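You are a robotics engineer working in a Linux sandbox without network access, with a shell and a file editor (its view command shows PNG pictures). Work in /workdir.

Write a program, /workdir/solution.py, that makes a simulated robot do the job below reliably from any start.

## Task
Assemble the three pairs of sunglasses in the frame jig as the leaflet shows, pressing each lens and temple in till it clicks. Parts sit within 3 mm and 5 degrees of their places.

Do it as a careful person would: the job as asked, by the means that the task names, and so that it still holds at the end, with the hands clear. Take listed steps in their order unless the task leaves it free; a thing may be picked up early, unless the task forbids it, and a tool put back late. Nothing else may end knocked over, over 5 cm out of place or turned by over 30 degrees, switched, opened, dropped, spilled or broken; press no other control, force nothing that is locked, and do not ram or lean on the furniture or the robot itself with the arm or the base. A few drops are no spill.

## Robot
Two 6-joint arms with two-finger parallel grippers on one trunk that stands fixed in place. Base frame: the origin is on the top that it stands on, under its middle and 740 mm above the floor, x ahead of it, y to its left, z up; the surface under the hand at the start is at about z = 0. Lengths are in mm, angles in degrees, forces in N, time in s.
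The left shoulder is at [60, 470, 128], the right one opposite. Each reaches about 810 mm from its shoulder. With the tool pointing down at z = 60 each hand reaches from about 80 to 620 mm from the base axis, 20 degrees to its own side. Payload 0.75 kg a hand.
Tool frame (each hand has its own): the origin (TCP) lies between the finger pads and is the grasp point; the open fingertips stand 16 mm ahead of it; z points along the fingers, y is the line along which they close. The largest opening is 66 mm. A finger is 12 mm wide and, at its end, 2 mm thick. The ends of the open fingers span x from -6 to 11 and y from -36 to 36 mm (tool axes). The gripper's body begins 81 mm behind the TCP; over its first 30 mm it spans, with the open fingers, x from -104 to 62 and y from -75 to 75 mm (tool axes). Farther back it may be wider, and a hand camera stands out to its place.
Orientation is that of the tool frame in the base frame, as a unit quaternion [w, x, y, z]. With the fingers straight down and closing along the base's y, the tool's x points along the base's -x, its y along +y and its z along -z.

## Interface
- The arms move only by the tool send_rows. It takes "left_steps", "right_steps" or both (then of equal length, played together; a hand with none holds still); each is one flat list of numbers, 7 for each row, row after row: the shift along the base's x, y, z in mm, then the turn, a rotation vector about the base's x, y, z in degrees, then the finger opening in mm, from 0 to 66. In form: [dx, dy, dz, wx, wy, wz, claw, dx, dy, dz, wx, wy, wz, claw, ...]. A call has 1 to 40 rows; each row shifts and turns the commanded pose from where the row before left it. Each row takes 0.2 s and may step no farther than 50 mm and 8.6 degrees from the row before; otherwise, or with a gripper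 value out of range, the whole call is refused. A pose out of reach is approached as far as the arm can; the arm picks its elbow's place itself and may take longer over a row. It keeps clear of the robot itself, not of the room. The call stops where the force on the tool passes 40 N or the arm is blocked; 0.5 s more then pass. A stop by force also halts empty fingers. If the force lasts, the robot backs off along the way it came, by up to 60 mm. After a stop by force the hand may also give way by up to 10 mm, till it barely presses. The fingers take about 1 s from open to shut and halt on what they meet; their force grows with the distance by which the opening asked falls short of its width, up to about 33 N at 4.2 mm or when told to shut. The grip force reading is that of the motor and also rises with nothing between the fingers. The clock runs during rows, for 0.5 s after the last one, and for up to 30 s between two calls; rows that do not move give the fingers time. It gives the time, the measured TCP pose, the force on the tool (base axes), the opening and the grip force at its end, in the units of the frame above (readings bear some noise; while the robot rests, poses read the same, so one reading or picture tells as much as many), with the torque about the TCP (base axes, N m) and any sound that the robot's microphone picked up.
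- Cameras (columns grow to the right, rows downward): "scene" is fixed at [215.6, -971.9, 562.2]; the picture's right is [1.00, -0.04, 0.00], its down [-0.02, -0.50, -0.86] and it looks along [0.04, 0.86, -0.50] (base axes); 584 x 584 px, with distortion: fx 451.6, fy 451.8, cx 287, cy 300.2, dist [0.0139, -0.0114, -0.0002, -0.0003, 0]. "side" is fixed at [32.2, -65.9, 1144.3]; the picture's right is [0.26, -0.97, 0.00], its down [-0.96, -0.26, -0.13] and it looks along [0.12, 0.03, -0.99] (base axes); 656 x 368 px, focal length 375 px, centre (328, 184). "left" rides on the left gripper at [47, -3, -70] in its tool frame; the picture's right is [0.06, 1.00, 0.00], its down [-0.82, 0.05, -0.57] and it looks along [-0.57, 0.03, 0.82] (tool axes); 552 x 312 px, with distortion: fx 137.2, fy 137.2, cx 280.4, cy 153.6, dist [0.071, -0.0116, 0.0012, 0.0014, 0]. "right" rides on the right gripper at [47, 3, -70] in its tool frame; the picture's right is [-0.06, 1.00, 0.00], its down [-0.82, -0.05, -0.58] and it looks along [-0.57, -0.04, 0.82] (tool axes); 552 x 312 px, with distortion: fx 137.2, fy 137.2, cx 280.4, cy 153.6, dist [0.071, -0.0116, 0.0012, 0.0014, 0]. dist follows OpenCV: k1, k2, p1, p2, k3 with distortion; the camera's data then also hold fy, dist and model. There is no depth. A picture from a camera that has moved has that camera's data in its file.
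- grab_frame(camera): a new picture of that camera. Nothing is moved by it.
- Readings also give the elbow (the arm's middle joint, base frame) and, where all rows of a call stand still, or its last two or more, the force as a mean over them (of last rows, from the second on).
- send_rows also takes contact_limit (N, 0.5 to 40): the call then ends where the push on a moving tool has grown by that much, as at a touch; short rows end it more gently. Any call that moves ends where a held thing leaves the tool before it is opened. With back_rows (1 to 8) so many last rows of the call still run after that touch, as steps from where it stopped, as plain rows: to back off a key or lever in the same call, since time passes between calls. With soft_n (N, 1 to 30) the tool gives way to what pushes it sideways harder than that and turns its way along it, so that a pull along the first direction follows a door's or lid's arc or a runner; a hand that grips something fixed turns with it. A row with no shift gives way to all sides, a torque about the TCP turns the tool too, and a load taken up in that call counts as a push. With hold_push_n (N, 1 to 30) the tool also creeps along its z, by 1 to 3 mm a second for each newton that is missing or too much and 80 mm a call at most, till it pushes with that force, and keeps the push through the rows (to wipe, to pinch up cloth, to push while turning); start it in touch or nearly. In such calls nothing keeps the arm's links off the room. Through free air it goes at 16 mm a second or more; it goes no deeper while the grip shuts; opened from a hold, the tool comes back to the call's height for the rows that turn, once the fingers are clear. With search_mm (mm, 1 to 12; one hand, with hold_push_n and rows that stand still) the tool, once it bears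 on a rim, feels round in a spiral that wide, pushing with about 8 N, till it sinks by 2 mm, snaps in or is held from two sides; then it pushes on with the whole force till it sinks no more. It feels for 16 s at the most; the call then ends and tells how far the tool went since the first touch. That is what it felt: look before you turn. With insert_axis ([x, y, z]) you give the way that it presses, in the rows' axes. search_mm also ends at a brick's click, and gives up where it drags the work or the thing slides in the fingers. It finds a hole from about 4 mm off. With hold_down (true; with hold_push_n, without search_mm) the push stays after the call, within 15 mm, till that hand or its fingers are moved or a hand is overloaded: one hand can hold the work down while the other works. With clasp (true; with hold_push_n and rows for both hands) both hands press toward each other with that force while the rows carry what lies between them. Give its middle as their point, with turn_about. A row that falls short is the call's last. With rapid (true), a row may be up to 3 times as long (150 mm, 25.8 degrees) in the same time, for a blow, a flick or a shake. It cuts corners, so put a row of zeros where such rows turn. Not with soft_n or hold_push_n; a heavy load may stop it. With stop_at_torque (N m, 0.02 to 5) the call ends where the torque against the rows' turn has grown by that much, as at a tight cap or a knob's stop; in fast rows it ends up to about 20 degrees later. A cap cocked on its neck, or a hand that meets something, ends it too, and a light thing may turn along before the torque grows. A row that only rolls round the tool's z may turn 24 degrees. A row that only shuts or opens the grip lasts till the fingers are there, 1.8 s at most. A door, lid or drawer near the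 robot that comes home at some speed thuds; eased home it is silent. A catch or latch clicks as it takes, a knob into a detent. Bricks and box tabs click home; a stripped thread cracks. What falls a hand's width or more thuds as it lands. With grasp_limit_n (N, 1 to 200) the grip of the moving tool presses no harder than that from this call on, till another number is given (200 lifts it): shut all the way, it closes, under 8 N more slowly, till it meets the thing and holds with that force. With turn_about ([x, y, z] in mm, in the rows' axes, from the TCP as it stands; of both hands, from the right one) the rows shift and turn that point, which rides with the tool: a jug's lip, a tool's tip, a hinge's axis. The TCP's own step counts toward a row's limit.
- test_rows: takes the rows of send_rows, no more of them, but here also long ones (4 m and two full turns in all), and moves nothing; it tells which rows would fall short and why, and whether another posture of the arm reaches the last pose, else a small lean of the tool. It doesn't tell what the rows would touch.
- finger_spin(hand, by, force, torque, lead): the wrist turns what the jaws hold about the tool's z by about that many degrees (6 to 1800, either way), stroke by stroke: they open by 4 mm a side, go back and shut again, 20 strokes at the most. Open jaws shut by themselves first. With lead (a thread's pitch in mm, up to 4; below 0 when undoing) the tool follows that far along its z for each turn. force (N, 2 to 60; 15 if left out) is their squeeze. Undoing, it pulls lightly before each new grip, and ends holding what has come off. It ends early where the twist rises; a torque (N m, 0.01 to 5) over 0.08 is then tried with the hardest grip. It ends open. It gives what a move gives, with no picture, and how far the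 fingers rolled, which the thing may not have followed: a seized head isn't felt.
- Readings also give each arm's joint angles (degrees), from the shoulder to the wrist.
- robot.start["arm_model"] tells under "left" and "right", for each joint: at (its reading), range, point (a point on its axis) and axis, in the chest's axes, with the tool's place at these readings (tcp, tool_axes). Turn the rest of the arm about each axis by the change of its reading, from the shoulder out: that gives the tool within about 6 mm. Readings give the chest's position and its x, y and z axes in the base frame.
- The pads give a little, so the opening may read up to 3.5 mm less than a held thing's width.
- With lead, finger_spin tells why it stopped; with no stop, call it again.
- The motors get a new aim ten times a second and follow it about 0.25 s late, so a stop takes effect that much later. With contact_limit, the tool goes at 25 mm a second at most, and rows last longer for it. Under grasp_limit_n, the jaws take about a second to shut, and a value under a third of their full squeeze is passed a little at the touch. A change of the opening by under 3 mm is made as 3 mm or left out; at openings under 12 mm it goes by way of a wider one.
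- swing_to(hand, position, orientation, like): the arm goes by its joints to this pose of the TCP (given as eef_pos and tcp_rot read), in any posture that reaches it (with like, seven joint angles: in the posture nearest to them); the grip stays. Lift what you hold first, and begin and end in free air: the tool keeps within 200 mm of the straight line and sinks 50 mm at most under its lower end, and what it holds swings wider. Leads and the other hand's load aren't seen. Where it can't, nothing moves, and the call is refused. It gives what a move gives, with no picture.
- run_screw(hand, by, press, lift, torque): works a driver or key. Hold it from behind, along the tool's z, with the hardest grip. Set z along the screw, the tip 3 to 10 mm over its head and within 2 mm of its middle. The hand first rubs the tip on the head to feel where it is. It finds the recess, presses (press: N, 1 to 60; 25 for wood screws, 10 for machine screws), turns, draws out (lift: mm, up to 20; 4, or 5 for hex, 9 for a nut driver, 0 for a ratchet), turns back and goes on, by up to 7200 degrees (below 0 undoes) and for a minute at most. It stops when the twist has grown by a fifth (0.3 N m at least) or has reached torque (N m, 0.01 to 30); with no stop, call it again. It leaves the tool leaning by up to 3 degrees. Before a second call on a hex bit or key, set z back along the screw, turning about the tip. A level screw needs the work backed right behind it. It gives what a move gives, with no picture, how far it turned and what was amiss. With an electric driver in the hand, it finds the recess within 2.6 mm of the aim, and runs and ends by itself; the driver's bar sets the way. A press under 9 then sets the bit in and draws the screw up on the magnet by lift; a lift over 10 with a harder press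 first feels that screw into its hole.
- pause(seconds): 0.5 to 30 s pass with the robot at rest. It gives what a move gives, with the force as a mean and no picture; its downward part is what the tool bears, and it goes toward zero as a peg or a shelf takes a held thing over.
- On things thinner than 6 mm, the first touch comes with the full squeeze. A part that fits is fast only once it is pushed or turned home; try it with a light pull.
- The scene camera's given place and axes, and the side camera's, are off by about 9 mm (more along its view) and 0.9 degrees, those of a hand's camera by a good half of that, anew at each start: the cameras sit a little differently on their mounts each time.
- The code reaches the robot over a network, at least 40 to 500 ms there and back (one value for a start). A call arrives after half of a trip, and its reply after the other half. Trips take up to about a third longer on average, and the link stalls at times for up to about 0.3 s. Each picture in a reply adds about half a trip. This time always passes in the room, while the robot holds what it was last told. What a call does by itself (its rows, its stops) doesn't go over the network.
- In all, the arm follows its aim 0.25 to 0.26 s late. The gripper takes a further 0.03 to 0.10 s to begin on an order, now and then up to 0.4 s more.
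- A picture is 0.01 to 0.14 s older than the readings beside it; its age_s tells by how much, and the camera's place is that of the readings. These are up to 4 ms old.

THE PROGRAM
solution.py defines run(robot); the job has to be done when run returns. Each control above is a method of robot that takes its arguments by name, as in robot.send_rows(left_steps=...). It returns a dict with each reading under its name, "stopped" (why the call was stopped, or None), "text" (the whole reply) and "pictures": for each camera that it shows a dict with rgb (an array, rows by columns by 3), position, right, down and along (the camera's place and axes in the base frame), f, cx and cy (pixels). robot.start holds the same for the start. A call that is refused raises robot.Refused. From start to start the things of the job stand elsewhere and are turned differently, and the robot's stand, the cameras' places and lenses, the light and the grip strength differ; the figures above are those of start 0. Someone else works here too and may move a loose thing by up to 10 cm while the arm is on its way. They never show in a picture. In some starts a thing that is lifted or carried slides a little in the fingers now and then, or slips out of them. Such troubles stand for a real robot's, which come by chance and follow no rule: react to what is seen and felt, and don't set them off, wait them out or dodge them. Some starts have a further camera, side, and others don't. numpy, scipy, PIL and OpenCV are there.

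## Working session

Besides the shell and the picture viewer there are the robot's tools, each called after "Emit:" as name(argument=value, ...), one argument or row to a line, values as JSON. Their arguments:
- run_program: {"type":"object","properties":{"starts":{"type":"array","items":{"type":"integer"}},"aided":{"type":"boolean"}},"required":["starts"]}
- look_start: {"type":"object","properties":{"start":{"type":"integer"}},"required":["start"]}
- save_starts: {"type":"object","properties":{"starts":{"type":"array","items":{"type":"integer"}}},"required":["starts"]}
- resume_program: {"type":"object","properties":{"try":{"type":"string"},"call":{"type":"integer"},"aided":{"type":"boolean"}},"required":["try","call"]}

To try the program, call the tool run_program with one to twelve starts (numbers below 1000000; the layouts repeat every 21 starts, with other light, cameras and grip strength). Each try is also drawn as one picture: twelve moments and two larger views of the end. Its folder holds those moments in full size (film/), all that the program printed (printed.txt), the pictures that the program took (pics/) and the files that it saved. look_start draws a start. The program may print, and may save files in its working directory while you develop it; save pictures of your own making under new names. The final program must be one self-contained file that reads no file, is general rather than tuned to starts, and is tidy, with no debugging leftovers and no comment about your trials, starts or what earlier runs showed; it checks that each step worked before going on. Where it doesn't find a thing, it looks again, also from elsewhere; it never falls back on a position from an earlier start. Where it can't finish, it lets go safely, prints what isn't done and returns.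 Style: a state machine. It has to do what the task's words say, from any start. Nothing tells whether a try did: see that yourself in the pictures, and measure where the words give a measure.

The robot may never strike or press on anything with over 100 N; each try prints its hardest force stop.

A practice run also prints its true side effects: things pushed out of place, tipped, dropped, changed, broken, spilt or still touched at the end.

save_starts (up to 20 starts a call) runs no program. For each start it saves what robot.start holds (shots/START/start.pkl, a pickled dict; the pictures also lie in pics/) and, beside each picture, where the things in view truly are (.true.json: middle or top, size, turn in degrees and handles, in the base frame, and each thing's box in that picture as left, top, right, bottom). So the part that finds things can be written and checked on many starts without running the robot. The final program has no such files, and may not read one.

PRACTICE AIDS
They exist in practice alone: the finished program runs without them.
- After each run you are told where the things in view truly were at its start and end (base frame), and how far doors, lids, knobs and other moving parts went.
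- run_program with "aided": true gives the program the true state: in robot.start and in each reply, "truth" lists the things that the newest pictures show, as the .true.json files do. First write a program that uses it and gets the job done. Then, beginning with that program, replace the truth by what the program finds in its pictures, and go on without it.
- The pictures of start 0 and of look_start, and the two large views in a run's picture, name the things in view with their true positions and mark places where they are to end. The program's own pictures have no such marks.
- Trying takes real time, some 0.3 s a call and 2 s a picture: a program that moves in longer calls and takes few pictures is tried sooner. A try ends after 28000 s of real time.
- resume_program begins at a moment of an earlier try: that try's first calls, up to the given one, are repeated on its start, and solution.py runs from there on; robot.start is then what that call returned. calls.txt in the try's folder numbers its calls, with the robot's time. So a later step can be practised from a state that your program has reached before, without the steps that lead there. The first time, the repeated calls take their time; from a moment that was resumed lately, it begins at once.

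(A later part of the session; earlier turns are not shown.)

```bash
cd /workdir && cat src/c_vision.py
```

```text
# ---------------------------------------------------------------- pictures

def whole(image):
    """Mask of all of a picture but its border."""
    return np.pad(np.ones((image.shape[0] - 4, image.shape[1] - 4), np.uint8), 2)


class Shot:
    """A picture with its lens and the camera's pose.

    free marks the pixels that may be used; surface holds the height of the fixture that a pixel shows.
    """

    def __init__(self, picture):
        self.rgb = np.asarray(picture["rgb"], np.float32)
        self.focal = np.array([picture["f"], picture.get("fy", picture["f"])])
        self.centre = np.array([picture["cx"], picture["cy"]])
        self.distortion = np.array(picture.get("dist", np.zeros(5)), float)
        u, _, v = np.linalg.svd(np.array([picture[k] for k in ("right", "down", "along")]).T)
        self.pose = frame(u @ v, picture["position"])
        self.free, self.surface = whole(self.rgb), None

    def flat(self, points):
        """Points on the ideal picture plane at distance 1."""
        local = (points - self.pose[:3, 3]) @ self.pose[:3, :3]
        return local[..., :2] / np.maximum(local[..., 2:], 1.0)

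    def bend(self, flat):
        k1, k2, p1, p2, k3 = self.distortion
        x, y = np.clip(flat[..., 0], -30, 30), np.clip(flat[..., 1], -30, 30)
        r2 = np.minimum(x * x + y * y, 5.0)
        gain = 1 + r2 * (k1 + r2 * (k2 + r2 * k3))
        bent = np.stack([x * gain + 2 * p1 * x * y + p2 * (r2 + 2 * x * x),
                         y * gain + 2 * p2 * x * y + p1 * (r2 + 2 * y * y)], -1)
        return bent * self.focal + self.centre

    def pixels(self, points):
        return self.bend(self.flat(points))

    def sample(self, pixels, image=None):
        """Values at a two-dimensional array of pixels."""
        image = self.rgb if image is None else image
        return cv2.remap(image, pixels.astype(np.float32), None, cv2.INTER_LINEAR)

    def sees(self, pixels, heights):
        """Whether things at some heights can be seen at pixels."""
        column = np.clip(np.rint(pixels[..., 0]), 0, self.free.shape[1] - 1).astype(int)
        row = np.clip(np.rint(pixels[..., 1]), 0, self.free.shape[0] - 1).astype(int)
        return (self.free[row, column] > 0) & (self.surface is None or self.surface[row, column] < heights + 6)

    def shows(self, points):
        return self.sees(self.pixels(points), points[..., 2])

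    def cover(self, pieces, pose, margin=0):
        """Mask of the pixels that convex pieces cover."""
        mask = np.zeros_like(self.free)
        steps = np.linspace(0, 1, 4, endpoint=False)[:, None]
        for piece in pieces:
            flat = np.clip(self.flat(carry(pose, piece)), -30, 30).astype(np.float32)
            hull = cv2.convexHull(flat)[:, 0]
            rim = hull[:, None] + steps * (np.roll(hull, -1, 0) - hull)[:, None]
            cv2.fillPoly(mask, [np.rint(self.bend(rim.reshape(-1, 2))).astype(np.int32)], 1)
        return cv2.dilate(mask, np.ones((2 * margin + 1,) * 2, np.uint8))


def greenness(rgb):
    return rgb[..., 1] - 0.65 * rgb[..., 0] - 0.35 * rgb[..., 2]


def is_mat(rgb):
    return greenness(rgb) > 0.2 * rgb[..., 1] + 4


# ---------------------------------------------------------------- fitting models to pictures

def outline_edges(shot, pieces, corners, spacing):
    """Places on the outline of a union of convex pieces: two corners each and the first one's share."""
    flat = (np.clip(shot.flat(corners), -4, 4) * shot.focal).astype(np.float32)
    low = flat.min(0) - 3
    canvas = np.zeros(np.ceil(2 * (flat.max(0) + 3 - low))[::-1].astype(int), np.uint8)
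    starts, ends, first = [], [], 0
    for piece in pieces:
        hull = first + cv2.convexHull(flat[first:first + len(piece)], returnPoints=False)[:, 0]
        cv2.fillConvexPoly(canvas, np.rint(32 * (flat[hull] - low)).astype(np.int32), 1, shift=4)
        starts.append(hull)
        ends.append(np.roll(hull, -1))
        first += len(piece)
    starts, ends = np.concatenate(starts), np.concatenate(ends)
    marks = np.cumsum(norm(flat[ends] - flat[starts])) / spacing
    places = np.arange(0.5, marks[-1])
    edge = np.searchsorted(marks, places)
    share = ((marks[edge] - places) / np.diff(marks, prepend=0)[edge])[:, None]
    a, b = starts[edge], ends[edge]
    along = unit(flat[b] - flat[a])
    beside = share * flat[a] + (1 - share) * flat[b] + 1.3 * along[:, ::-1] * [1, -1]
    column, row = np.rint(2 * (beside - low)).astype(int).T
    keep = (canvas[row, column] == 0) & (np.abs(flat[np.c_[a, b]]).max((1, 2)) < 3.9 * shot.focal[0])
    return a[keep], b[keep], share[keep]


def silhouette(shot, pieces, pose, spacing=3.0):
    """Points on the outline of a union of convex pieces, with tangents that run clockwise."""
    corners = carry(pose, np.concatenate(pieces))
    a, b, share = outline_edges(shot, pieces, corners, spacing)
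    return share * corners[a] + (1 - share) * corners[b], unit(corners[b] - corners[a])


def search_lines(shot, points, tangents, kind, reach):
    """Candidate edges on short lines across an outline: their offsets (pixels) and strengths.

    Kinds: a "dark" thing on any ground, a "pale" thing on the mat, a thin printed "line".
    """
    pixels = shot.pixels(points)
    slopes = np.stack([shot.pixels(points + 0.1 * axis) - pixels for axis in np.eye(3)], -1) * 10
    along = unit(np.einsum("nij,nj->ni", slopes, tangents))
    across = along[:, ::-1] * [1, -1]
    keep = shot.sees(pixels + 2 * across, points[:, 2]) & shot.sees(pixels - 2 * across, points[:, 2])
    points, pixels, slopes, along, across = (a[keep] for a in (points, pixels, slopes, along, across))
    if len(points) == 0:
        return None
    offsets = np.arange(-reach - 3, reach + 3.1, 0.5)
    lines = pixels[:, None] + offsets[:, None] * across[:, None]
    colours = sum(shot.sample(lines + side * along[:, None]) for side in (-1, 0, 1)) / 3
    colours = cv2.GaussianBlur(colours, (7, 1), 1.0)
    light = colours[..., 1]
    if kind == "line":
        flanks = np.minimum(light[:, :-8], light[:, 8:])
        signal = (light[:, :-8] + light[:, 8:] - 2 * light[:, 4:-4]) / (flanks + 20) / 0.06
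        signal = signal * (flanks > light[:, 4:-4]) * ~is_mat(colours[:, 4:-4])
    else:
        green, on_mat = greenness(colours), is_mat(colours[:, 8:])
        signal = (green[:, 5:-3] - green[:, 3:-5]) / (0.12 * np.maximum(green[:, 8:], 0) + 1.5) * on_mat
        if kind == "dark":
            signal += (light[:, 5:-3] - light[:, 3:-5]) / (0.1 * light[:, 8:] + 3) * ~on_mat
    before, middle, after = signal[:, :-2], signal[:, 1:-1], signal[:, 2:]
    peak = (middle > before) & (middle >= after) & (middle > 0.4) & shot.sees(lines[:, 5:-5], points[:, 2:])
    fine = 0.25 * (after - before) / np.maximum(2 * middle - before - after, 1e-6)
    strength = np.where(peak, middle**2 / (middle**2 + 1), 0)
    return points, np.einsum("ni,nij->nj", across, slopes), offsets[5:-5] + peak * fine, strength


class Model:
    """A rigid thing: convex pieces with an outline of some kind, and printed lines."""

    def __init__(self, pieces, kind="dark", lines=None, spacing=3.0):
        self.pieces, self.kind, self.lines, self.spacing = pieces, kind, lines, spacing

    def observe(self, shot, pose, reach):
        """Groups of search lines, each with whether its outline may look swollen by blur."""
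        outline = silhouette(shot, self.pieces, pose, self.spacing)
        groups = [(search_lines(shot, *outline, self.kind, reach), 1.0)]
        if self.lines is not None:
            points, tangents = carry(pose, self.lines[0]), self.lines[1] @ pose[:3, :3].T
            groups.append((search_lines(shot, points, tangents, "line", reach), 0.0))
        return [(*group, swells) for group, swells in groups if group is not None]


class Fit:
    def __init__(self, pose, score=0.0, count=0, certainty=np.zeros((6, 6))):
        self.pose, self.score, self.count, self.certainty = pose, score, count, certainty


def fit(observe, pose, prior, widths=(4, 2, 1, 0.7), centre=None):
    """Pose at which a model's outline lies on the pictures' edges, drawn towards a prior.

    observe(pose, reach) gives the groups of search lines; widths (pixels) go from coarse to fine.
    The score is the share of the outline that found an edge.
    """
    centre = pose if centre is None else centre
    result = Fit(pose)
    for width in widths:
        groups = observe(pose, np.ceil(2.2 * width + 0.4))
        if sum(len(group[0]) for group in groups) < 8:
            return Fit(pose)
        points, slopes, offsets, strength = (np.concatenate([g[k] for g in groups]) for k in range(4))
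        swelling = np.concatenate([np.tile(g[4] * row, (len(g[0]), 1))
                                   for g, row in zip(groups, np.eye(len(groups)))])
        jacobian = np.c_[slopes, np.radians(np.cross(points - pose[:3, 3], slopes)), swelling]
        pull = np.eye(jacobian.shape[1]) * 30
        pull[:6, :6] = prior
        goal = np.r_[difference(centre, pose), np.zeros(len(groups))]
        step = np.zeros(len(goal))
        for _ in range(5):
            near = strength * np.exp(-0.5 * ((offsets - (jacobian @ step)[:, None]) / width) ** 2)
            total = near.sum(1)
            target = (near * offsets).sum(1) / (total + 1e-9)
            found = total / (total + 0.15)
            weighted = jacobian.T * (found / width**2)
            normal = weighted @ jacobian
            step = np.linalg.solve(normal + pull, weighted @ target + pull @ goal)
        pose = nudged(pose, step)
        result = Fit(pose, float(np.minimum(found / 0.8, 1).mean()), len(points), normal[:6, :6])
    return result


# ---------------------------------------------------------------- searching in views from above

class Chart:
    """A level grid of cells on which pictures are laid out as if seen from straight above."""

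    def __init__(self, xs, ys, cell):
        self.cell = cell
        self.grid = np.stack(np.meshgrid(np.arange(*xs, cell), np.arange(*ys, cell), indexing="ij"), -1)

    def points(self, height):
        return np.dstack([self.grid, np.full(self.grid.shape[:2], height)])

    def view(self, shot, height, image=None):
        """The picture's values at the cells, and which cells it shows."""
        pixels = shot.pixels(self.points(height))
        return shot.sample(pixels, image), shot.sees(pixels, height)

    def sweep(self, layers, stamps, yaws):
        """Best score and its yaw at each cell; each layer has a stamp of points and weights."""
        best, best_yaw = np.full(self.grid.shape[:2], -np.inf), np.zeros(self.grid.shape[:2])
        for yaw in yaws:
            total = 0
            for layer, (points, weights) in zip(layers, stamps):
                cells = np.rint(points @ rz(yaw)[:2, :2].T / self.cell).astype(int)
                reach = np.abs(cells).max(0)
                kernel = np.zeros(2 * reach + 1, np.float32)
                np.add.at(kernel, tuple((cells + reach).T), weights)
                total = total + cv2.filter2D(np.float32(layer), -1, kernel, borderType=cv2.BORDER_CONSTANT)
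            best, best_yaw = np.maximum(best, total), np.where(total > best, yaw, best_yaw)
        return best, best_yaw

    def peaks(self, score, yaw, count, apart):
        """The highest peaks, each as its score and a pose on the mat."""
        size = 2 * int(apart / self.cell) + 1
        rows, columns = np.nonzero(score >= cv2.dilate(score, np.ones((size, size), np.uint8)))
        order = np.argsort(-score[rows, columns])[:count]
        return [(score[r, c], shift(*self.grid[r, c]) @ rz(yaw[r, c])) for r, c in zip(rows[order], columns[order])]


def edge_stamp(corners, band):
    """Stamp of a rectangle: plus just inside its edges, minus just outside."""
    low, high = corners[:, :2].min(0), corners[:, :2].max(0)
    points = box(*[np.arange(a - band, b + band, 1.5) for a, b in zip(low, high)], [0])[:, :2]
    depth = np.minimum(points - low, high - points).min(1)
    rim = np.abs(depth) < band
    return points[rim], np.sign(depth[rim]) / rim.sum()


def paleness(rgb):
    """1 on the white and grey fixtures, -1 on the mat, 0 on the rest."""
    mat = is_mat(rgb)
    return np.where(mat, -1.0, (rgb.min(-1) > 100) * 1.0)


def find_fingers(shot, opening):
    """Coarse shift of the fingers from their nominal place before the camera, by the edges of their tips."""
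    points, tangents = silhouette(shot, fingers(opening), np.eye(4), 2.5)
    near_tip = (points[:, 2] > -12) | ((points[:, 0] < -2) & (points[:, 2] > -25))
    points, tangents = points[near_tip], tangents[near_tip]
    across = 1.3 * unit(np.cross(tangents, points - shot.pose[:3, 3]))
    light = np.log(cv2.GaussianBlur(shot.rgb[..., 1], None, 1.2) + 10)
    sideways = np.arange(-16, 16.1, 1.6)
    shifts = box(sideways, sideways, np.arange(-30, 30.1, 2.0)) @ shot.pose[:3, :3].T
    moved = points + shifts[:, None]
    contrast = shot.sample(shot.pixels(moved + across), light) - shot.sample(shot.pixels(moved - across), light)
    return shift(*shifts[np.clip(contrast, -0.4, 0.4).sum(1).argmax()])


def fit_fingers(shots, pose):
    """Pose of the fingers in pictures whose poses are given in the tool's frame."""
    def observe(pose, reach):
        groups = []
        for shot in shots:
            points, tangents = silhouette(shot, fingers(shot.opening), pose, 4.0)
            blade = points[:, 2] - pose[2, 3] > -53
            groups.append(search_lines(shot, points[blade], tangents[blade], "dark", reach))
        return [(*group, 1.0) for group in groups if group is not None]
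    return fit(observe, pose, information(5, 5, 5, 0.6, 0.6, 0.6), (5, 4, 3, 2, 1, 0.7, 0.7), np.eye(4))


def fit_jig(shot, guess):
    return fit(lambda pose, reach: JIG.observe(shot, pose, reach), guess,
               information(15, 15, 12, 3, 3, 4), (4, 3, 2, 1.5, 1, 0.7))


def find_jig(shot):
    """Fit of the jig anywhere in a picture."""
    chart = Chart((-280, 320), (-400, 400), 3.0)
    rgb, seen = chart.view(shot, JIG_TOP + 3)
    blue = (rgb[..., 2] - rgb[..., 0] > 0.35 * rgb[..., 2] + 5) & (rgb[..., 2] > 1.1 * rgb[..., 1])
    seats = np.concatenate([box(station + np.arange(-1, 24, 3), side * np.arange(66, 79, 3), [0])[:, :2]
                            for station in STATIONS.values() for side in (-1, 1)])
    score, yaw = chart.sweep([paleness(rgb) * seen, blue & seen],
                             [edge_stamp(JIG_PLATE, 12), (seats, 1.5 / len(seats))], np.arange(-24, 25, 2))
    fits = [fit_jig(shot, guess) for _, guess in chart.peaks(score, yaw, 2, 30)]
    return max(fits, key=lambda found: found.score * (found.count > 150))


JIG = Model([JIG_PLATE], "pale", printed_lines(), 6.0)
```

```bash
cd /workdir && cat src/d_arm.py
```

```text
# ---------------------------------------------------------------- an arm

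class Setback(Exception):
    """A step did not go as planned and has to be tried anew."""


FRICTION_BAND = np.array([0.18, 0.9, 0.45, 0.2, 0.2, 0.2])
CREEP = np.array([0.17, 0.03, 0.1, 0.2, 0.2, 0.2])
JOINT_STIFFNESS = np.array([43.0, 265.0, 227.0, 78.0, 37.0, 10.4])
STEP_NOISE = np.array([0.04, 0.06, 0.06, 0.15, 0.07, 0.15])
OPEN, MID_REACH = 66.0, 350.0


class Friction:
    """Running estimate of how the joints follow their aims.

    A joint only creeps until its aim lies beyond a lead plus or minus a band. Whenever the tool is
    told to turn, it also takes up a small unknown twist, which stays as long as it is only shifted.
    """

    def __init__(self):
        self.state = np.r_[0, -1.3, -0.4, 0, 0, 0, FRICTION_BAND, 0, 0, 0]
        self.spread = np.diag(np.r_[0.4 * FRICTION_BAND, 0.3 * FRICTION_BAND, 0, 0, 0] ** 2)

    def gap(self, way):
        return self.state[:6] + way * self.state[6:12]

    def disturb(self, drift, twist=0.0):
        if twist:
            self.state[12:] = self.spread[12:] = self.spread[:, 12:] = 0
        self.spread += np.diag(np.r_[drift * FRICTION_BAND * [0.3, 1, 1, 1, 1, 0.3], 0.3 * drift * FRICTION_BAND, [twist] * 3] ** 2)

    def pull(self, gaps, twisting):
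        return gaps + twisting @ self.state[12:] - self.state[:6]

    def response(self, gaps, twisting):
        """How far the joints will move; twisting tells how a twist of the tool changes their aims."""
        pull, band = self.pull(gaps, twisting), self.state[6:12]
        return pull - (1 - CREEP) * np.clip(pull, -band, band)

    def slack(self, gaps, twisting):
        """How far the aims could grow before the joints move."""
        return np.maximum(self.state[6:12] - self.pull(gaps, twisting), 0)

    def learn(self, gaps, twisting, moved, noise):
        pull, band = self.pull(gaps, twisting), self.state[6:12]
        way = np.where(np.abs(moved) > CREEP * band + 1.5 * noise, np.sign(moved), np.sign(pull) * (np.abs(pull) > band))
        share = np.where(way == 0, CREEP, 1)
        rows = np.c_[-np.diag(share), -np.diag(way * (1 - CREEP)), share[:, None] * twisting]
        gain = self.spread @ rows.T @ np.linalg.inv(rows @ self.spread @ rows.T + np.diag(noise**2))
        self.state += gain @ (moved - share * pull + way * (1 - CREEP) * band)
        self.state[6:12] = np.clip(self.state[6:12], 0.4 * FRICTION_BAND, 2.5 * FRICTION_BAND)
        self.spread -= gain @ rows @ self.spread


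class Arm:
    """One arm with its camera. Poses are true ones in the jig's frame, joints are as they are read."""

    def __init__(self, robot, side):
        self.robot, self.side, self.sign = robot, side, 1 if side == "left" else -1
        start = robot.start
        self.shoulder = np.add(start["chest position"], start["arm_model"][side]["point"][1])
        self.mount, self.offsets, self.friction = shift(-MID_REACH), np.zeros(6), Friction()
        self.claw, self.load, self.grip, self.other = OPEN, None, np.eye(4), None
        self.note(start)
        self.command, self.adrift = self.read_pose, True
        self.view = Shot(start["pictures"][side])
        self.read_camera = self.camera = inverse(self.read_pose) @ self.view.pose

    def note(self, reply):
        w, x, y, z = reply[self.side + "_tcp_rot"]
        self.read_pose = frame(Rotation.from_quat([x, y, z, w]).as_matrix(), reply[self.side + "_eef_pos"])
        q = backward(self.shoulder, self.read_pose)
        angles = np.delete(reply[self.side + "_joint angles"], 2) * np.where([1, 0, 0, 1, 0, 1], -self.sign, 1)
        slopes = jacobian(self.shoulder, q)
        self.q = q + np.linalg.solve(slopes.T @ slopes + 0.7 * np.eye(6), 0.7 * np.clip(angles - q, -0.5, 0.5))
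        self.opening, self.reply = reply[self.side + "_grip_width"], reply

    def hear(self, reply):
        self.note(reply)
        self.other.note(reply)

    def place(self, q):
        return self.mount @ forward(self.shoulder, q + self.offsets)

    @property
    def pose(self):
        return self.place(self.q)

    @property
    def aim(self):
        return backward(self.shoulder, self.command)

    def joints(self, pose):
        """Joints for a pose; None where it is out of reach."""
        q = backward(self.shoulder, inverse(self.mount) @ pose)
        if q is None or (q - self.offsets < JOINT_LOW).any() or (q - self.offsets > JOINT_HIGH).any():
            return None
        return q - self.offsets

    def reach(self, pose):
        q = self.joints(pose)
        if q is None:
            raise Setback(f"the {self.side} arm cannot reach that far")
        return q

    def bulk(self, q):
        """Points on the hand's body and the forearm."""
        elbow, _, tool = links(self.shoulder, q + self.offsets)
        return carry(self.mount, np.r_[carry(tool, HAND_SKIN), carry(elbow @ ry(q[2] - 90), FOREARM_SKIN)])

    def body(self, q):
        """Points on the forearm, the hand, its fingers and its load."""
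        points = finger_skin(self.claw if self.load is None else self.opening)
        if self.load is not None:
            points = np.r_[points, carry(inverse(self.grip), self.load.spine)]
        return np.r_[self.bulk(q), carry(self.place(q), points)]

    def anchor(self):
        """Gives the arm an absolute goal where it is, so that its commanded pose is known exactly."""
        goal = forward(self.shoulder, self.q + self.friction.gap(0))
        x, y, z, w = Rotation.from_matrix(goal[:3, :3]).as_quat().tolist()
        try:
            self.hear(self.robot.swing_to(hand=self.side, position=goal[:3, 3].tolist(), orientation=[w, x, y, z],
                                          like=self.reply[self.side + "_joint angles"]))
            self.command, self.adrift = self.read_pose if self.reply["stopped"] else goal, False
        except self.robot.Refused:
            pass

    def send(self, commands, **options):
        """Sends one row for each commanded pose; tells whether all of them ran."""
        for first in range(0, len(commands), 40):
            poses = [self.command, *commands[first:first + 40]]
            rows = [float(v) for a, b in zip(poses, poses[1:]) for v in (*difference(b, a), self.claw)]
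            self.hear(self.robot.send_rows(**{self.side + "_steps": rows}, **options))
            if self.reply["stopped"] or "out of reach" in self.reply["text"]:
                self.command, self.adrift = self.read_pose, True
                return False
            self.command = poses[-1]
        return True

    def play(self, aims, **options):
        return self.send([forward(self.shoulder, aim) for aim in aims], **options)

    def paced(self, aims, length=45.0, angle=8.2):
        """The aims with as many between them as the limits of a row ask for."""
        rows, last = [], self.aim
        for aim in aims:
            ways = [forward(self.shoulder, q) for q in np.linspace(last, aim, 9)]
            longest = np.max([(norm(step[:3]) / length, norm(step[3:]) / angle)
                              for step in map(difference, ways[1:], ways)])
            rows += list(np.linspace(last, aim, int(8 * longest) + 2)[1:])
            last = aim
        return rows

    def drive(self, aims, length=45.0):
        self.friction.disturb(0.1, 0.25)
        if not self.play(self.paced(aims, length)):
            raise Setback(f"the {self.side} arm was stopped on its way")

    def travel(self, waypoints):
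        """A quick move by the joints through free air."""
        before = [self.q, *waypoints][-2]
        way = np.sign(waypoints[-1] - before) * (np.abs(waypoints[-1] - before) > FRICTION_BAND)
        aims = [q + self.friction.gap(0) for q in waypoints[:-1]] + [waypoints[-1] + self.friction.gap(way)]
        self.drive(np.repeat(aims, 2, axis=0), 45.0 if self.load is None else 32.0)
        self.friction.disturb(0.35)
        twisting = np.linalg.inv(jacobian(self.shoulder, self.q))[:, 3:]
        self.friction.learn(self.aim - before, twisting, self.q - before, 0.35 * FRICTION_BAND + 0.1)

    def line(self, goal, pace):
        """Joints along the straight way to a pose, and the way each joint turns there."""
        poses = between(self.pose, goal, steps_needed(self.pose, goal, pace, pace / 2))
        path = np.array([self.q] + [self.reach(pose) for pose in poses])
        return path, np.clip(np.diff(path, axis=0) * len(poses) / 0.04, -1, 1)

    def glide(self, goal, pace=6.0, force=None):
        """A straight move in which each joint's aim leads it by its friction, ending in a push if one is given."""
        path, ways = self.line(goal, pace)
        aims = [q + self.friction.gap(way) for q, way in zip(path, [ways[0], *ways])]
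        if force is not None:
            aims += list(aims[-1] + np.linspace(0, 1, 2 + int(norm(force) / 3))[1:, None] * self.strain(force))
        self.drive(aims + aims[-1:])

    def strain(self, force):
        """The turn of the joints' aims with which the fingertips exert a force."""
        slopes = jacobian(self.shoulder, self.q)
        levers = slopes[:3] + np.radians(np.cross(slopes[3:].T, FINGERTIP * self.read_pose[:3, 2])).T
        return np.degrees(np.degrees(levers.T @ (force @ self.mount[:3, :3])) / 1000 / JOINT_STIFFNESS)

    def relax(self):
        """Puts each aim in the middle of its joint's band, so that the arm neither presses nor creeps."""
        self.drive([self.q + self.friction.gap(0)])

    def inch(self, point, miss, weights=(1, 1, 0.3), free=True):
        """One small shift of the command, chosen so that a point on the tool makes up for a miss.

        The shoulder is kept bearing on its friction, so that the tool can go on sinking evenly.
        """
        aiming = np.linalg.inv(jacobian(self.shoulder, self.aim))
        slopes = np.array([carry(self.place(self.q + 0.01 * step), point) for step in np.eye(6)]).T
        slopes = 100 * (slopes - carry(self.pose, point)[:, None])
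        before, gaps, random = self.q, self.aim - self.q, np.random.default_rng(0)
        best = np.zeros(3)
        for spread in (10, 4, 1.5, 0.5, 0.15):
            shifts = np.r_[[best], best + random.normal(0, spread, (2000, 3))]
            ahead = gaps + shifts @ aiming[:, :3].T
            moves, slack = self.friction.response(ahead, aiming[:, 3:]), self.friction.slack(ahead, aiming[:, 3:])
            cost = norm(np.c_[(moves @ slopes.T - miss) * weights, 0.05 * shifts, 0.12 * moves * norm(slopes.T), 6 * slack[:, 1]])
            best = shifts[np.where(norm(shifts) > 1.1, cost, np.inf).argmin()]
        print('      expect',self.friction.response(gaps + aiming[:, :3] @ best, aiming[:, 3:]),best)  # dev
        if not self.send([shift(*best) @ self.command] * 2):
            raise Setback(f"the {self.side} arm was stopped on its way")
        print('      moved ',self.q-before)  # dev
        if free:
            self.friction.disturb(0.04)
            self.friction.learn(self.aim - before, aiming[:, 3:], self.q - before, STEP_NOISE)

    def sink(self, point, goal, step=1.2):
        """Lowers a point on the tool to its goal's height in small steps, steering it over the goal."""
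        for _ in range(25):
            miss = goal - carry(self.pose, point)
            if miss[2] > -0.5:
                break
            self.inch(point, np.maximum(miss, [-np.inf, -np.inf, min(-step, miss[2] / 3)]))
            print('   sink',carry(self.pose, point)-goal)  # dev
        return goal - carry(self.pose, point)

    def set_claw(self, claw, rows=3, **options):
        """Opens or shuts the fingers while the arm stands still."""
        self.claw = claw
        self.send([self.command] * rows, **options)

    def look(self):
        """A picture with the fingers masked out."""
        shot = Shot(self.robot.grab_frame(camera=self.side)["pictures"][self.side])
        shot.q, shot.opening, shot.tool = self.q, self.opening, self.pose
        shot.pose = shot.tool @ self.camera
        shot.free &= 1 - shot.cover(fingers(self.opening), shot.tool, 2)
        return shot

    def foresee(self, tool):
        """The camera as it would stand with the tool in a pose, and what its fingers would leave free."""
        shot = copy.copy(self.view)
        shot.pose = tool @ self.camera
        shot.free = self.view.free & 1 - shot.cover(fingers(self.claw if self.load is None else self.opening), tool, 2)
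        return shot


def viewpoint(target, distance, yaw, tilt=0.0, lean=0.0):
    """Tool pose from which the camera has a clear sight of a point."""
    return shift(*target) @ rz(yaw) @ DOWN @ ry(-tilt) @ rx(lean) @ shift(0.1 * distance - 47, 0, 70 - distance)
```

```bash
cd /workdir && cat src/e_calibration.py src/f_room.py
```

```text
# ---------------------------------------------------------------- calibration on the fingers and the jig

def in_tool_frame(arm, shot):
    bare = copy.copy(shot)
    bare.pose, bare.free = arm.read_camera, whole(shot.rgb)
    return bare


def calibrate_camera(arm, shots):
    """Finds where the camera truly sits on the hand."""
    shots = [in_tool_frame(arm, shot) for shot in shots]
    found = fit_fingers(shots, find_fingers(shots[0], shots[0].opening))
    if found.score > 0.6:
        arm.camera = inverse(found.pose) @ arm.read_camera
    return found.score > 0.6


def sighting(shot, found):
    """What a fit of the jig tells: the joints, the jig's pose before the camera, and its weight."""
    spread = np.linalg.inv(found.certainty + 1e-6 * np.eye(6)) + np.diag([0.15, 0.15, 0.15, 0.04, 0.04, 0.04]) ** 2
    axes = np.kron(np.eye(2), found.pose[:3, :3])
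    return shot.q, inverse(shot.pose) @ found.pose, np.linalg.cholesky(np.linalg.inv(spread)).T @ axes


def calibrate_joints(arm, sightings):
    """Finds the arm's place beside the jig and the zero of its joints."""
    q, seen, _ = sightings[0]
    first = forward(arm.shoulder, q) @ arm.camera @ seen
    spreads = np.array([50, 50, 1.0, 20, 0.4, 0.6, 3.0, 2.0, 4.0])

    def mount(x):
        return inverse(shift(first[0, 3] + x[0], first[1, 3] + x[1], x[2]) @ rz(heading(first[:3, 0]) + x[3]))

    def misses(x):
        jigs = [mount(x) @ forward(arm.shoulder, q + np.r_[0, x[4:]]) @ arm.camera @ seen for q, seen, _ in sightings]
        return np.concatenate([s[2] @ difference(jig, np.eye(4)) for s, jig in zip(sightings, jigs)] + [x / spreads])

    x = least_squares(misses, np.zeros(9), loss="soft_l1", f_scale=2.0).x
    arm.mount, arm.offsets = mount(x), np.r_[0, x[4:]]
    return np.sqrt(np.mean(misses(x) ** 2))


CALIBRATION_VIEWS = [  # point on the jig, distance, yaw, tilt, lean and finger opening, for the right arm
    ((0, 0, 12), 210, 110, 18, 0, 45), ((-20, 20, 12), 200, 90, 58, 0, 25), ((20, 0, 12), 200, 45, 35, 0, 66),
    ((0, -20, 12), 200, -10, 30, 0, 35), ((-50, -30, 12), 190, 10, 0, -12, 15), ((-20, 0, 12), 170, 70, 10, 0, 66)]


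def first_reached(arm, poses):
    return next((q for q in map(arm.joints, poses) if q is not None), None)


def first_sighting(room, arm):
    """Looks for the jig from high up, at one place after another."""
    for x, y, yaw in ((0, 0, 60), (-20, -90, 45), (-20, 90, 75), (-80, 0, 20)):
        q = arm.joints(viewpoint((x, y, 0), 330, -arm.sign * yaw, 12))
        if q is not None:
            room.go(arm, q)
            shot = arm.look()
            found = find_jig(shot)
            if found.score > 0.5 and found.count > 150:
                return shot, found
    raise Setback("the jig is not to be seen")


def calibrate(room, arm):
    """Measures the camera's place against the fingers, and the arm's against the jig."""
    arm.claw = OPEN
    shots = [arm.look()]
    calibrate_camera(arm, shots)
    shot, found = first_sighting(room, arm)
    seen = [(shot, found)]
    calibrate_joints(arm, [sighting(shot, found)])
    for target, distance, yaw, tilt, lean, claw in CALIBRATION_VIEWS:
        mirror = -arm.sign
        q = first_reached(arm, [viewpoint(np.subtract(target, (0.6 * nearer, nearer, 0)) * (1, mirror, 1), distance,
                                          mirror * yaw, tilt + 0.15 * nearer, mirror * lean) for nearer in (0, 30, 60, 90)])
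        if q is None:
            continue
        arm.claw = claw
        room.go(arm, q)
        shot = arm.look()
        shots.append(shot)
        found = fit_jig(shot, np.eye(4))
        if len(seen) < 3 and found.score < 0.6:
            found = max(found, find_jig(shot), key=lambda each: each.score * (norm(each.pose[:3, 3]) < 45))
        if found.score > 0.5:
            seen.append((shot, found))
            calibrate_joints(arm, [sighting(*pair) for pair in seen])
    if not calibrate_camera(arm, shots) or len(seen) < 4 or calibrate_joints(arm, [sighting(*pair) for pair in seen]) > 5:
        raise Setback(f"the {arm.side} arm's measures of the jig do not agree")
    print("calibrated", arm.side, len(seen), calibrate_joints(arm, [sighting(*pair) for pair in seen]), arm.offsets, difference(inverse(arm.mount), np.eye(4)), [round(f.score, 2) for _, f in seen])  # dev
# ---------------------------------------------------------------- the parts, and keeping clear of things

class Part:
    """A front, a lens or a temple. Its colour is that of its pair; side is 1 for left and -1 for right."""

    def __init__(self, kind, pose=None, side=-1):
        self.kind, self.pose, self.colour, self.done = kind, pose, None, False
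        self.breadth = 55.0 if kind == "lens" else 20.0
        self.set_side(side)

    def set_side(self, side):
        self.side = side
        if self.kind == "front":
            self.model, self.spine = Model(front_pieces()), front_spine()
            self.stamp = stamp((self.spine, 1, 0))
        elif self.kind == "lens":
            self.model, self.spine = Model(lens_pieces(side)), lens_spine(side)
            self.stamp = stamp((self.spine, 1, 0), (level(eye_ring(5) * [1, side], 1.2), -0.7, 0))
        else:
            self.model, self.spine = Model(temple_pieces(side)), temple_spine(side)
            beyond = np.array([2.5 * self.spine[-1] - 1.5 * self.spine[-2], (0, 0, -6)])
            self.stamp = stamp((self.spine[3:], 0.93, -0.35), (self.spine[:3], 0.07, 0.25), (beyond, -0.15, 0))

    @property
    def points(self):
        return carry(self.pose, self.spine)

    @property
    def middle(self):
        return self.points.mean(0)

    def __str__(self):
        return f"{self.colour} pair's {'' if self.kind == 'front' else ('left ' if self.side > 0 else 'right ')}{self.kind}"


def stamp(*groups):
    """Points with a weight for each of the two cues; the points of a group share its weights."""
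    return (np.concatenate([points for points, *_ in groups]),
            np.concatenate([np.tile(weights, (len(points), 1)) / len(points) for points, *weights in groups]))


PART_RADIUS, ARM_RADIUS, SHOULDER_RADIUS, FAR = 3.3, 9.0, 118.0, 30.0


class Room:
    """What stands where, and ways for the arms between it."""

    def __init__(self, arms):
        self.arms, self.parts = arms, []
        arms[0].other, arms[1].other = arms[1], arms[0]
        self.fixtures = {"jig": (np.eye(4), [JIG_PLATE] + SEATS)}

    def relief(self):
        """A function that gives the height of the fixtures under points."""
        chart = Chart(*WORKPLACE, 2.0)
        cells, heights = chart.points(0), np.zeros(chart.grid.shape[:2])
        for name, (pose, pieces) in self.fixtures.items():
            for piece in pieces if name != "leaflet" else []:
                heights = np.maximum(heights, covered(cells, pose, piece, 0) * piece[:, 2].max())

        def floor(points):
            index = np.clip(np.rint((points[..., :2] - chart.grid[0, 0]) / chart.cell), 0, np.subtract(heights.shape, 1))
            return heights[tuple(np.moveaxis(index.astype(int), -1, 0))]
        return floor

    def gauge(self, arm, skip=()):
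        """A function that gives the distance of points, up to a limit, from all but the arm and the skipped things."""
        other, shoulder = arm.other, carry(arm.mount, arm.shoulder)
        blocks = [*self.fixtures.values(), (arm.mount, TRUNK), (other.mount @ shift(*other.shoulder[:2]), PEDESTAL),
                  (arm.mount @ shift(*arm.shoulder[:2]), PEDESTAL), (np.eye(4), NEIGHBOURS)]
        blocks = [(inverse(pose), np.min(pieces, 1), np.max(pieces, 1)) for pose, pieces in blocks]
        things = [part.points for part in self.parts
                  if part.pose is not None and part not in skip and part not in (arm.load, other.load)]
        trees = [(cKDTree(np.concatenate(things)), PART_RADIUS)] if things else []
        if other not in skip:
            trees.append((cKDTree(other.body(other.q)), ARM_RADIUS))

        def distance(points):
            nearest = np.minimum(np.minimum(points[:, 2], FAR), norm(points - shoulder) - SHOULDER_RADIUS)
            for into, low, high in blocks:
                local = carry(into, points)
                near = ((local > low.min(0) - FAR) & (local < high.max(0) + FAR)).all(1)
                if near.any():
                    beyond = np.maximum(low - local[near, None], local[near, None] - high)
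                    gaps = norm(np.maximum(beyond, 0)) + np.minimum(beyond.max(-1), 0)
                    nearest[near] = np.minimum(nearest[near], gaps.min(1))
            for tree, radius in trees:
                nearest = np.minimum(nearest, tree.query(points, distance_upper_bound=radius + FAR)[0] - radius)
            return nearest
        return distance

    @staticmethod
    def is_free(arm, start, goal, distance, margin):
        """Whether a move by the joints keeps the margin, or near its ends as much as these have."""
        bodies = [arm.body(q) for q in np.linspace(start, goal, 4)]
        length = 3 * norm(np.diff(bodies, axis=0)).max()
        count, ends = int(length / margin) + 2, [distance(bodies[0]).min(), distance(bodies[-1]).min()]
        for k in sorted(range(1, count), key=lambda k: -(k & -k)):
            way = length * k / count
            needed = min(margin, ends[0] - 2 + 0.15 * way, ends[1] - 2 + 0.15 * (length - way))
            if distance(arm.body(start + (goal - start) * k / count)).min() < max(needed, 1):
                return False
        return True

    @staticmethod
    def escapes(arm, q):
        """Joints with the tool higher, drawn back, or drawn in towards the shoulder."""
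        pose, up = arm.place(q), np.array([0, 0, 1.0])
        inward, back = unit((carry(arm.mount, arm.shoulder) - pose[:3, 3]) * [1, 1, 0]), -pose[:3, 2]
        moves = [height * up for height in (35, 80, 150)] + [60 * back, 130 * back, 90 * inward + 50 * up, 60 * inward + 170 * up]
        reached = [arm.joints(shift(*move) @ pose) for move in moves]
        return [each for each in reached if each is not None] + [q - [0, angle, 0, 0, 0, 0] for angle in (5, 12, 24)]

    def route(self, arm, goal, skip=()):
        """Waypoints of a free way to the goal's joints."""
        distance = self.gauge(arm, skip)
        spare = [home(arm), *self.escapes(arm, arm.q), *self.escapes(arm, goal)]
        for margin in (20, 10):
            stops = np.array([arm.q, goal] + [q for q in spare if distance(arm.body(q)).min() > margin])
            costs, free = effort(stops[:, None], stops) + 8, set()
            while True:
                total, previous = dijkstra(costs, indices=1, return_predecessors=True)
                if np.isinf(total[0]):
                    break
                path = [0]
                while path[-1] != 1:
                    path.append(previous[path[-1]])
                for a, b in zip(path, path[1:]):
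                    if (a, b) not in free and not self.is_free(arm, stops[a], stops[b], distance, margin):
                        costs[a, b] = costs[b, a] = 0
                        break
                    free.add((a, b))
                else:
                    return list(stops[path[1:]])
        raise Setback(f"the {arm.side} arm finds no free way")

    def go(self, arm, goal, skip=()):
        if arm.adrift:
            arm.anchor()
        arm.travel(self.route(arm, arm.reach(goal) if goal.ndim == 2 else goal, skip))

    def park(self, arm):
        if np.abs(arm.q - home(arm)).max() > 5:
            self.go(arm, home(arm))
            arm.anchor()


def effort(start, goal):
    return np.abs(goal - start) @ [1.5, 1.5, 1, 0.5, 0.5, 0.4]


def home(arm):
    """Joints with the hand high up and out of the other arm's way."""
    return backward(arm.shoulder, shift(300, arm.sign * 420, 250) @ DOWN)
```

```bash
cd /workdir && cat src/g_finding.py src/h_handling.py
```

```text
# ---------------------------------------------------------------- finding the fixtures and the parts

WORKPLACE = (-330, 340), (-540, 470)
FIXTURES = {"rest": (REST, 1), "tray": (TRAY, -1), "holder": (HOLDER, -1)}


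def blend(chart, shots, height, images):
    """Mean of the images' values at the cells, near cameras counting more; 0 where none sees the cell."""
    total, weights = 0, 1e-3
    for shot, image in zip(shots, images):
        values, seen = chart.view(shot, height, image)
        weight = seen * (300 / norm(chart.points(height) - shot.pose[:3, 3])) ** 6
        total, weights = total + weight * values, weights + weight
    return total / weights


def covered(points, pose, corners, margin):
    """Whether points lie over a box, seen from above."""
    local = carry(inverse(pose), points)[..., :2]
    return ((local > corners[:, :2].min(0) - margin) & (local < corners[:, :2].max(0) + margin)).all(-1)


def find_fixtures(shots):
    """The leaflet, the front rest, the lens tray and the temple holder, as far as they are seen."""
    chart, pale = Chart(*WORKPLACE, 3.0), [np.float32(paleness(shot.rgb)) for shot in shots]
    cells = chart.points(0)
    taken = covered(cells, np.eye(4), JIG_PLATE, 2)
    points, weights = edge_stamp(LEAFLET[0] * [2, 1, 1], 12)
    foot = points[:, 0] < 30
    score, yaw = chart.sweep([blend(chart, shots, 0, pale) * ~taken], [(points[foot], weights[foot])], np.arange(-20, 21))
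    _, pose = chart.peaks(np.where(cells[..., 0] > JIG_PLATE[:, 0].max(), score, -1), yaw, 1, 30)[0]
    found = {"leaflet": (pose @ ry(LEAFLET_LEAN), LEAFLET)}
    taken |= covered(cells, pose, LEAFLET[0] * [9, 1.1, 1], 2)
    for name, (pieces, side) in FIXTURES.items():
        layer = np.where(taken, -1, blend(chart, shots, pieces[0][:, 2].max(), pale))
        score, yaw = chart.sweep([layer], [edge_stamp(pieces[0], 9)], np.arange(-90, 90, 2))
        score, pose = chart.peaks(np.where(side * cells[..., 1] > 0, score, -1), yaw, 1, 30)[0]
        if score > 0.4:
            found[name] = fit_fixture(pieces, shots, pose).pose, pieces
            taken |= covered(cells, found[name][0], pieces[0], 2)
    return found


def fit_fixture(pieces, shots, pose):
    plate = Model(pieces[:1], "pale", spacing=6.0)
    return fit(lambda at, reach: [group for shot in shots for group in plate.observe(shot, at, reach)],
               pose, information(10, 10, 0.01, 0.01, 0.01, 5), (4, 3, 2, 1))


def cues(shot, distance, width):
    """For each pixel, how much it differs from the ground within some width, and how much it looks like a plug."""
    rgb = cv2.GaussianBlur(shot.rgb, None, 0.6)
    size = min(2 * int(width * shot.focal[0] / distance / 2) + 3, 81)
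    kernel = cv2.getStructuringElement(cv2.MORPH_ELLIPSE, (size, size))
    light, green, mat = rgb[..., 1].copy(), greenness(rgb), is_mat(rgb)
    ground_light, ground_green = (cv2.morphologyEx(image, cv2.MORPH_CLOSE, kernel) for image in (light, green))
    darker = 1.5 * (1 - light / (ground_light + 1)) * ~mat
    faded = 1.2 * (1 - green / np.maximum(ground_green, 1)) * (ground_green > 0.12 * ground_light + 4)
    dark = np.clip(np.maximum(darker, faded), 0, 1)
    metal = np.clip(3 * rgb.min(-1) / np.percentile(np.r_[light[mat], 120], 60) - 1.5, 0, 1)
    return np.float32(np.dstack([dark, dark * metal]))


def showing(shots, points, count=4):
    """The pictures that show most of the points from near by."""
    worth = [shot.shows(points).mean() / norm(points.mean(0) - shot.pose[:3, 3]) for shot in shots]
    return [shots[k] for k in np.argsort(worth)[::-1][:count] if worth[k] > 0.35 * max(worth)]


def screened(shots, fixtures):
    """The pictures, with a note of what the fixtures hide."""
    for shot in shots:
        shot.surface = np.zeros(shot.free.shape, np.uint8)
        for name, (pose, pieces) in fixtures.items():
            for height in (250,) if name == "leaflet" else (12, 18, 23, 28, 34):
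                slices = [np.maximum(piece, [-np.inf, -np.inf, height % 250]) for piece in pieces if piece[:, 2].max() >= height]
                shot.surface = np.maximum(shot.surface, height * shot.cover(slices, pose))
    return shots


def without(shots, parts, margin=1):
    """The pictures with some parts masked out."""
    shots = [copy.copy(shot) for shot in shots]
    for shot, part in itertools.product(shots, parts):
        shot.free = shot.free & 1 - shot.cover(part.model.pieces, part.pose, margin)
    return shots


def seek(part, shots, axes, spreads, floor=None):
    """Coarse pose at which a part's stamp matches the pictures, and how well, by a narrowing random search.

    The part is shifted along the given axes and turned about them.
    """
    random, (points, weights) = np.random.default_rng(0), part.stamp
    arms, distances = carry(inverse(axes) @ part.pose, points), [norm(part.middle - shot.pose[:3, 3]) for shot in shots]
    images = [cues(shot, distance, part.breadth) for shot, distance in zip(shots, distances)]
    mean, covariance = np.zeros(6), np.diag(np.square(spreads))
    for blur in np.geomspace(4.0, 1.5, 9):
        steps = random.multivariate_normal(mean, covariance, 500)
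        spins = Rotation.from_rotvec(steps[:, 3:], degrees=True).as_matrix()
        points = carry(axes, arms @ spins.transpose(0, 2, 1) + steps[:, None, :3])
        total, count = 0, 0.1
        for shot, image, distance in zip(shots, images, distances):
            pixels = shot.pixels(points)
            seen = shot.sees(pixels, points[..., 2])
            values = shot.sample(pixels, cv2.GaussianBlur(image, None, blur * shot.focal[0] / distance))
            total, count = total + ((values * weights).sum(-1) * seen).sum(1), count + seen @ np.maximum(weights[:, 0], 0)
        score = total / count - 0.002 * norm(steps / spreads) ** 2
        if floor is not None:
            score -= 0.01 * np.abs((points[..., 2] - floor(points))[:, weights[:, 0] > 0].min(1) - 2.5)
        best = steps[np.argsort(-score)[:40]]
        mean, covariance = best.mean(0), 1.2 * np.cov(best.T, ddof=0) + np.outer(best.mean(0) - mean, best.mean(0) - mean)
    return axes @ nudged(np.eye(4), mean) @ inverse(axes) @ part.pose, float(np.sort(total / count)[-20])


def fit_part(part, shots, pose, prior, widths=(3, 2, 1, 0.7)):
    return fit(lambda at, reach: [g for shot in shots for g in part.model.observe(shot, at, reach)], pose, prior, widths)


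def lying(side, face):
    """Pose of a temple that lies along x on level ground; face is 1 where its left face is on top."""
    return shift(-70, 0, 2.5) @ ry(90) @ rz(90 * face) @ rz(-10 * side)


def tint(part, shots):
    """Median colour along a part's middle line."""
    points = carry(part.pose, part.spine[part.spine[:, 2] > 16] if part.kind == "temple" else part.spine)
    colours = [shot.sample(shot.pixels(points)[None])[0][shot.shows(points)] for shot in shots]
    return np.median(np.concatenate(colours + [np.ones((1, 3))]), axis=0)


def spot(kind, shots, floor, area=WORKPLACE, count=10):
    """Whatever in the pictures looks like a part of some kind, the likeliest first."""
    shape, chart, heights = Part(kind), Chart(*area, 2.0), (3, 12, 22, 36)
    images = [cues(shot, max(shot.pose[2, 3], 100), shape.breadth) for shot in shots]
    layers = [[cv2.GaussianBlur(blend(chart, shots, height, [image[..., k].copy() for image in images]), None, 0.8)
               for k in range(2 if kind == "temple" else 1)] for height in heights]
    spotted = []
    for rest in [lying(-1, 1), lying(-1, -1)] if kind == "temple" else [np.eye(4)]:
        stamps = [(carry(rest, shape.stamp[0])[weights != 0, :2], weights[weights != 0]) for weights in shape.stamp[1].T]
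        peaks = [(score, shift(z=height - 3) @ pose) for height, layer in zip(heights, layers)
                 for score, pose in chart.peaks(*chart.sweep(layer, stamps, np.arange(0, 360, 5)), count, 10)]
        tried = []
        for score, pose in sorted(peaks, key=lambda peak: -peak[0]):
            if score > 0.25 and all(norm(difference(pose, other) * [1, 1, 0, 0, 0, 1]) > 18 for other in tried):
                tried.append(pose)
                part = Part(kind, pose @ rest)
                near = showing(shots, part.points)
                coarse, match = seek(part, near, shift(*part.middle), np.array([6, 6, 8, 8, 8, 5.0]), floor)
                found = fit_part(part, near, coarse, information(4, 4, 4, 5, 5, 5), (1.5, 1, 0.7))
                part.pose, part.quality = found.pose, found.score * match
                part.tint = tint(part, near)
                spotted.append(part)
    distinct = []
    for part in sorted(spotted, key=lambda part: -part.quality):
        if overlap(part, distinct) < 0.45:
            distinct.append(part)
    return distinct


def overlap(part, others):
    """Share of a part that lies where others lie, seen from above."""
    if not others:
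        return 0.0
    tree = cKDTree(np.concatenate([other.points for other in others]) * [1, 1, 0.3])
    return np.mean(tree.query(part.points * [1, 1, 0.3])[0] < 5)
# ---------------------------------------------------------------- looking closely, picking up and setting down

def survey(room, arm, turn=0.0):
    """Pictures of the arm's side of the workplace from above."""
    shots, arm.claw = [], OPEN
    for k, y in enumerate((40, 180, 320) if arm.sign > 0 else (-80, -210, -340, -470)):
        for x in (-110, 110)[::(-1) ** k]:
            q = first_reached(arm, [viewpoint((x, y, 0), 280, -arm.sign * (90 - turn), tilt) for tilt in range(0, 50, 10)])
            if q is not None:
                room.go(arm, q)
                shots.append(arm.look())
    return shots


def sights(room, arm, points, distance, count):
    """Joints for some free views of points, from directions well apart."""
    middle, floor, gauge = points.mean(0), room.relief(), room.gauge(arm)
    along = heading(np.linalg.svd((points - middle)[:, :2], full_matrices=False)[2][0])
    camera, options = arm.foresee(np.eye(4)), []
    for yaw, tilt, farther in itertools.product((90, 60, 120, -90, -60, -120), (-25, 0, 20, 38, 52), (1, 1.35)):
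        tool = viewpoint(middle, distance * farther, along + yaw, tilt)
        q = arm.joints(tool)
        if q is None:
            continue
        camera.pose = tool @ arm.camera
        rays = points + np.linspace(0.12, 0.9, 10)[:, None, None] * (camera.pose[:3, 3] - points)
        shown = np.mean(camera.shows(points) & (rays[..., 2] > floor(rays)).all(0))
        if shown > 0.5 and gauge(arm.body(q)).min() > 16:
            options.append((q, unit(camera.pose[:3, 3] - middle), 3 * shown - 2 * farther))
    chosen = []
    while options and len(chosen) < count:
        last = chosen[-1][0] if chosen else arm.q
        worth = [value - effort(last, q) / 300 + 2 * min([norm(way - other[1]) for other in chosen] + [0.8 if chosen else 0.5 * way[2]])
                 for q, way, value in options]
        chosen.append(options.pop(int(np.argmax(worth))))
    return [q for q, _, _ in chosen]


def close_ups(room, arm, points, distance, count):
    shots = []
    for q in sights(room, arm, points, distance, count):
        room.go(arm, q)
        shots.append(arm.look())
    return shots


def pinch(point, yaw, tilt):
    """Tool pose with the lowest corners of the fingertips level with a point, and the pads beside it."""
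    rise = 5 * abs(np.sin(np.radians(tilt)))
    return shift(*point) @ shift(z=rise) @ rz(yaw) @ DOWN @ ry(-tilt) @ shift(-PAD_MIDDLE, 0, -FINGERTIP)


def temple_grip(height, slant, face=1, depth=1.6):
    """Tool pose in a temple's frame: across its width, pointing by the slant towards its plug."""
    return shift(z=height) @ rz(90 * face) @ ry(-90) @ pinch((0, 0, -depth), 0, -slant)


def raised(pose, height):
    return shift(z=height) @ pose
```

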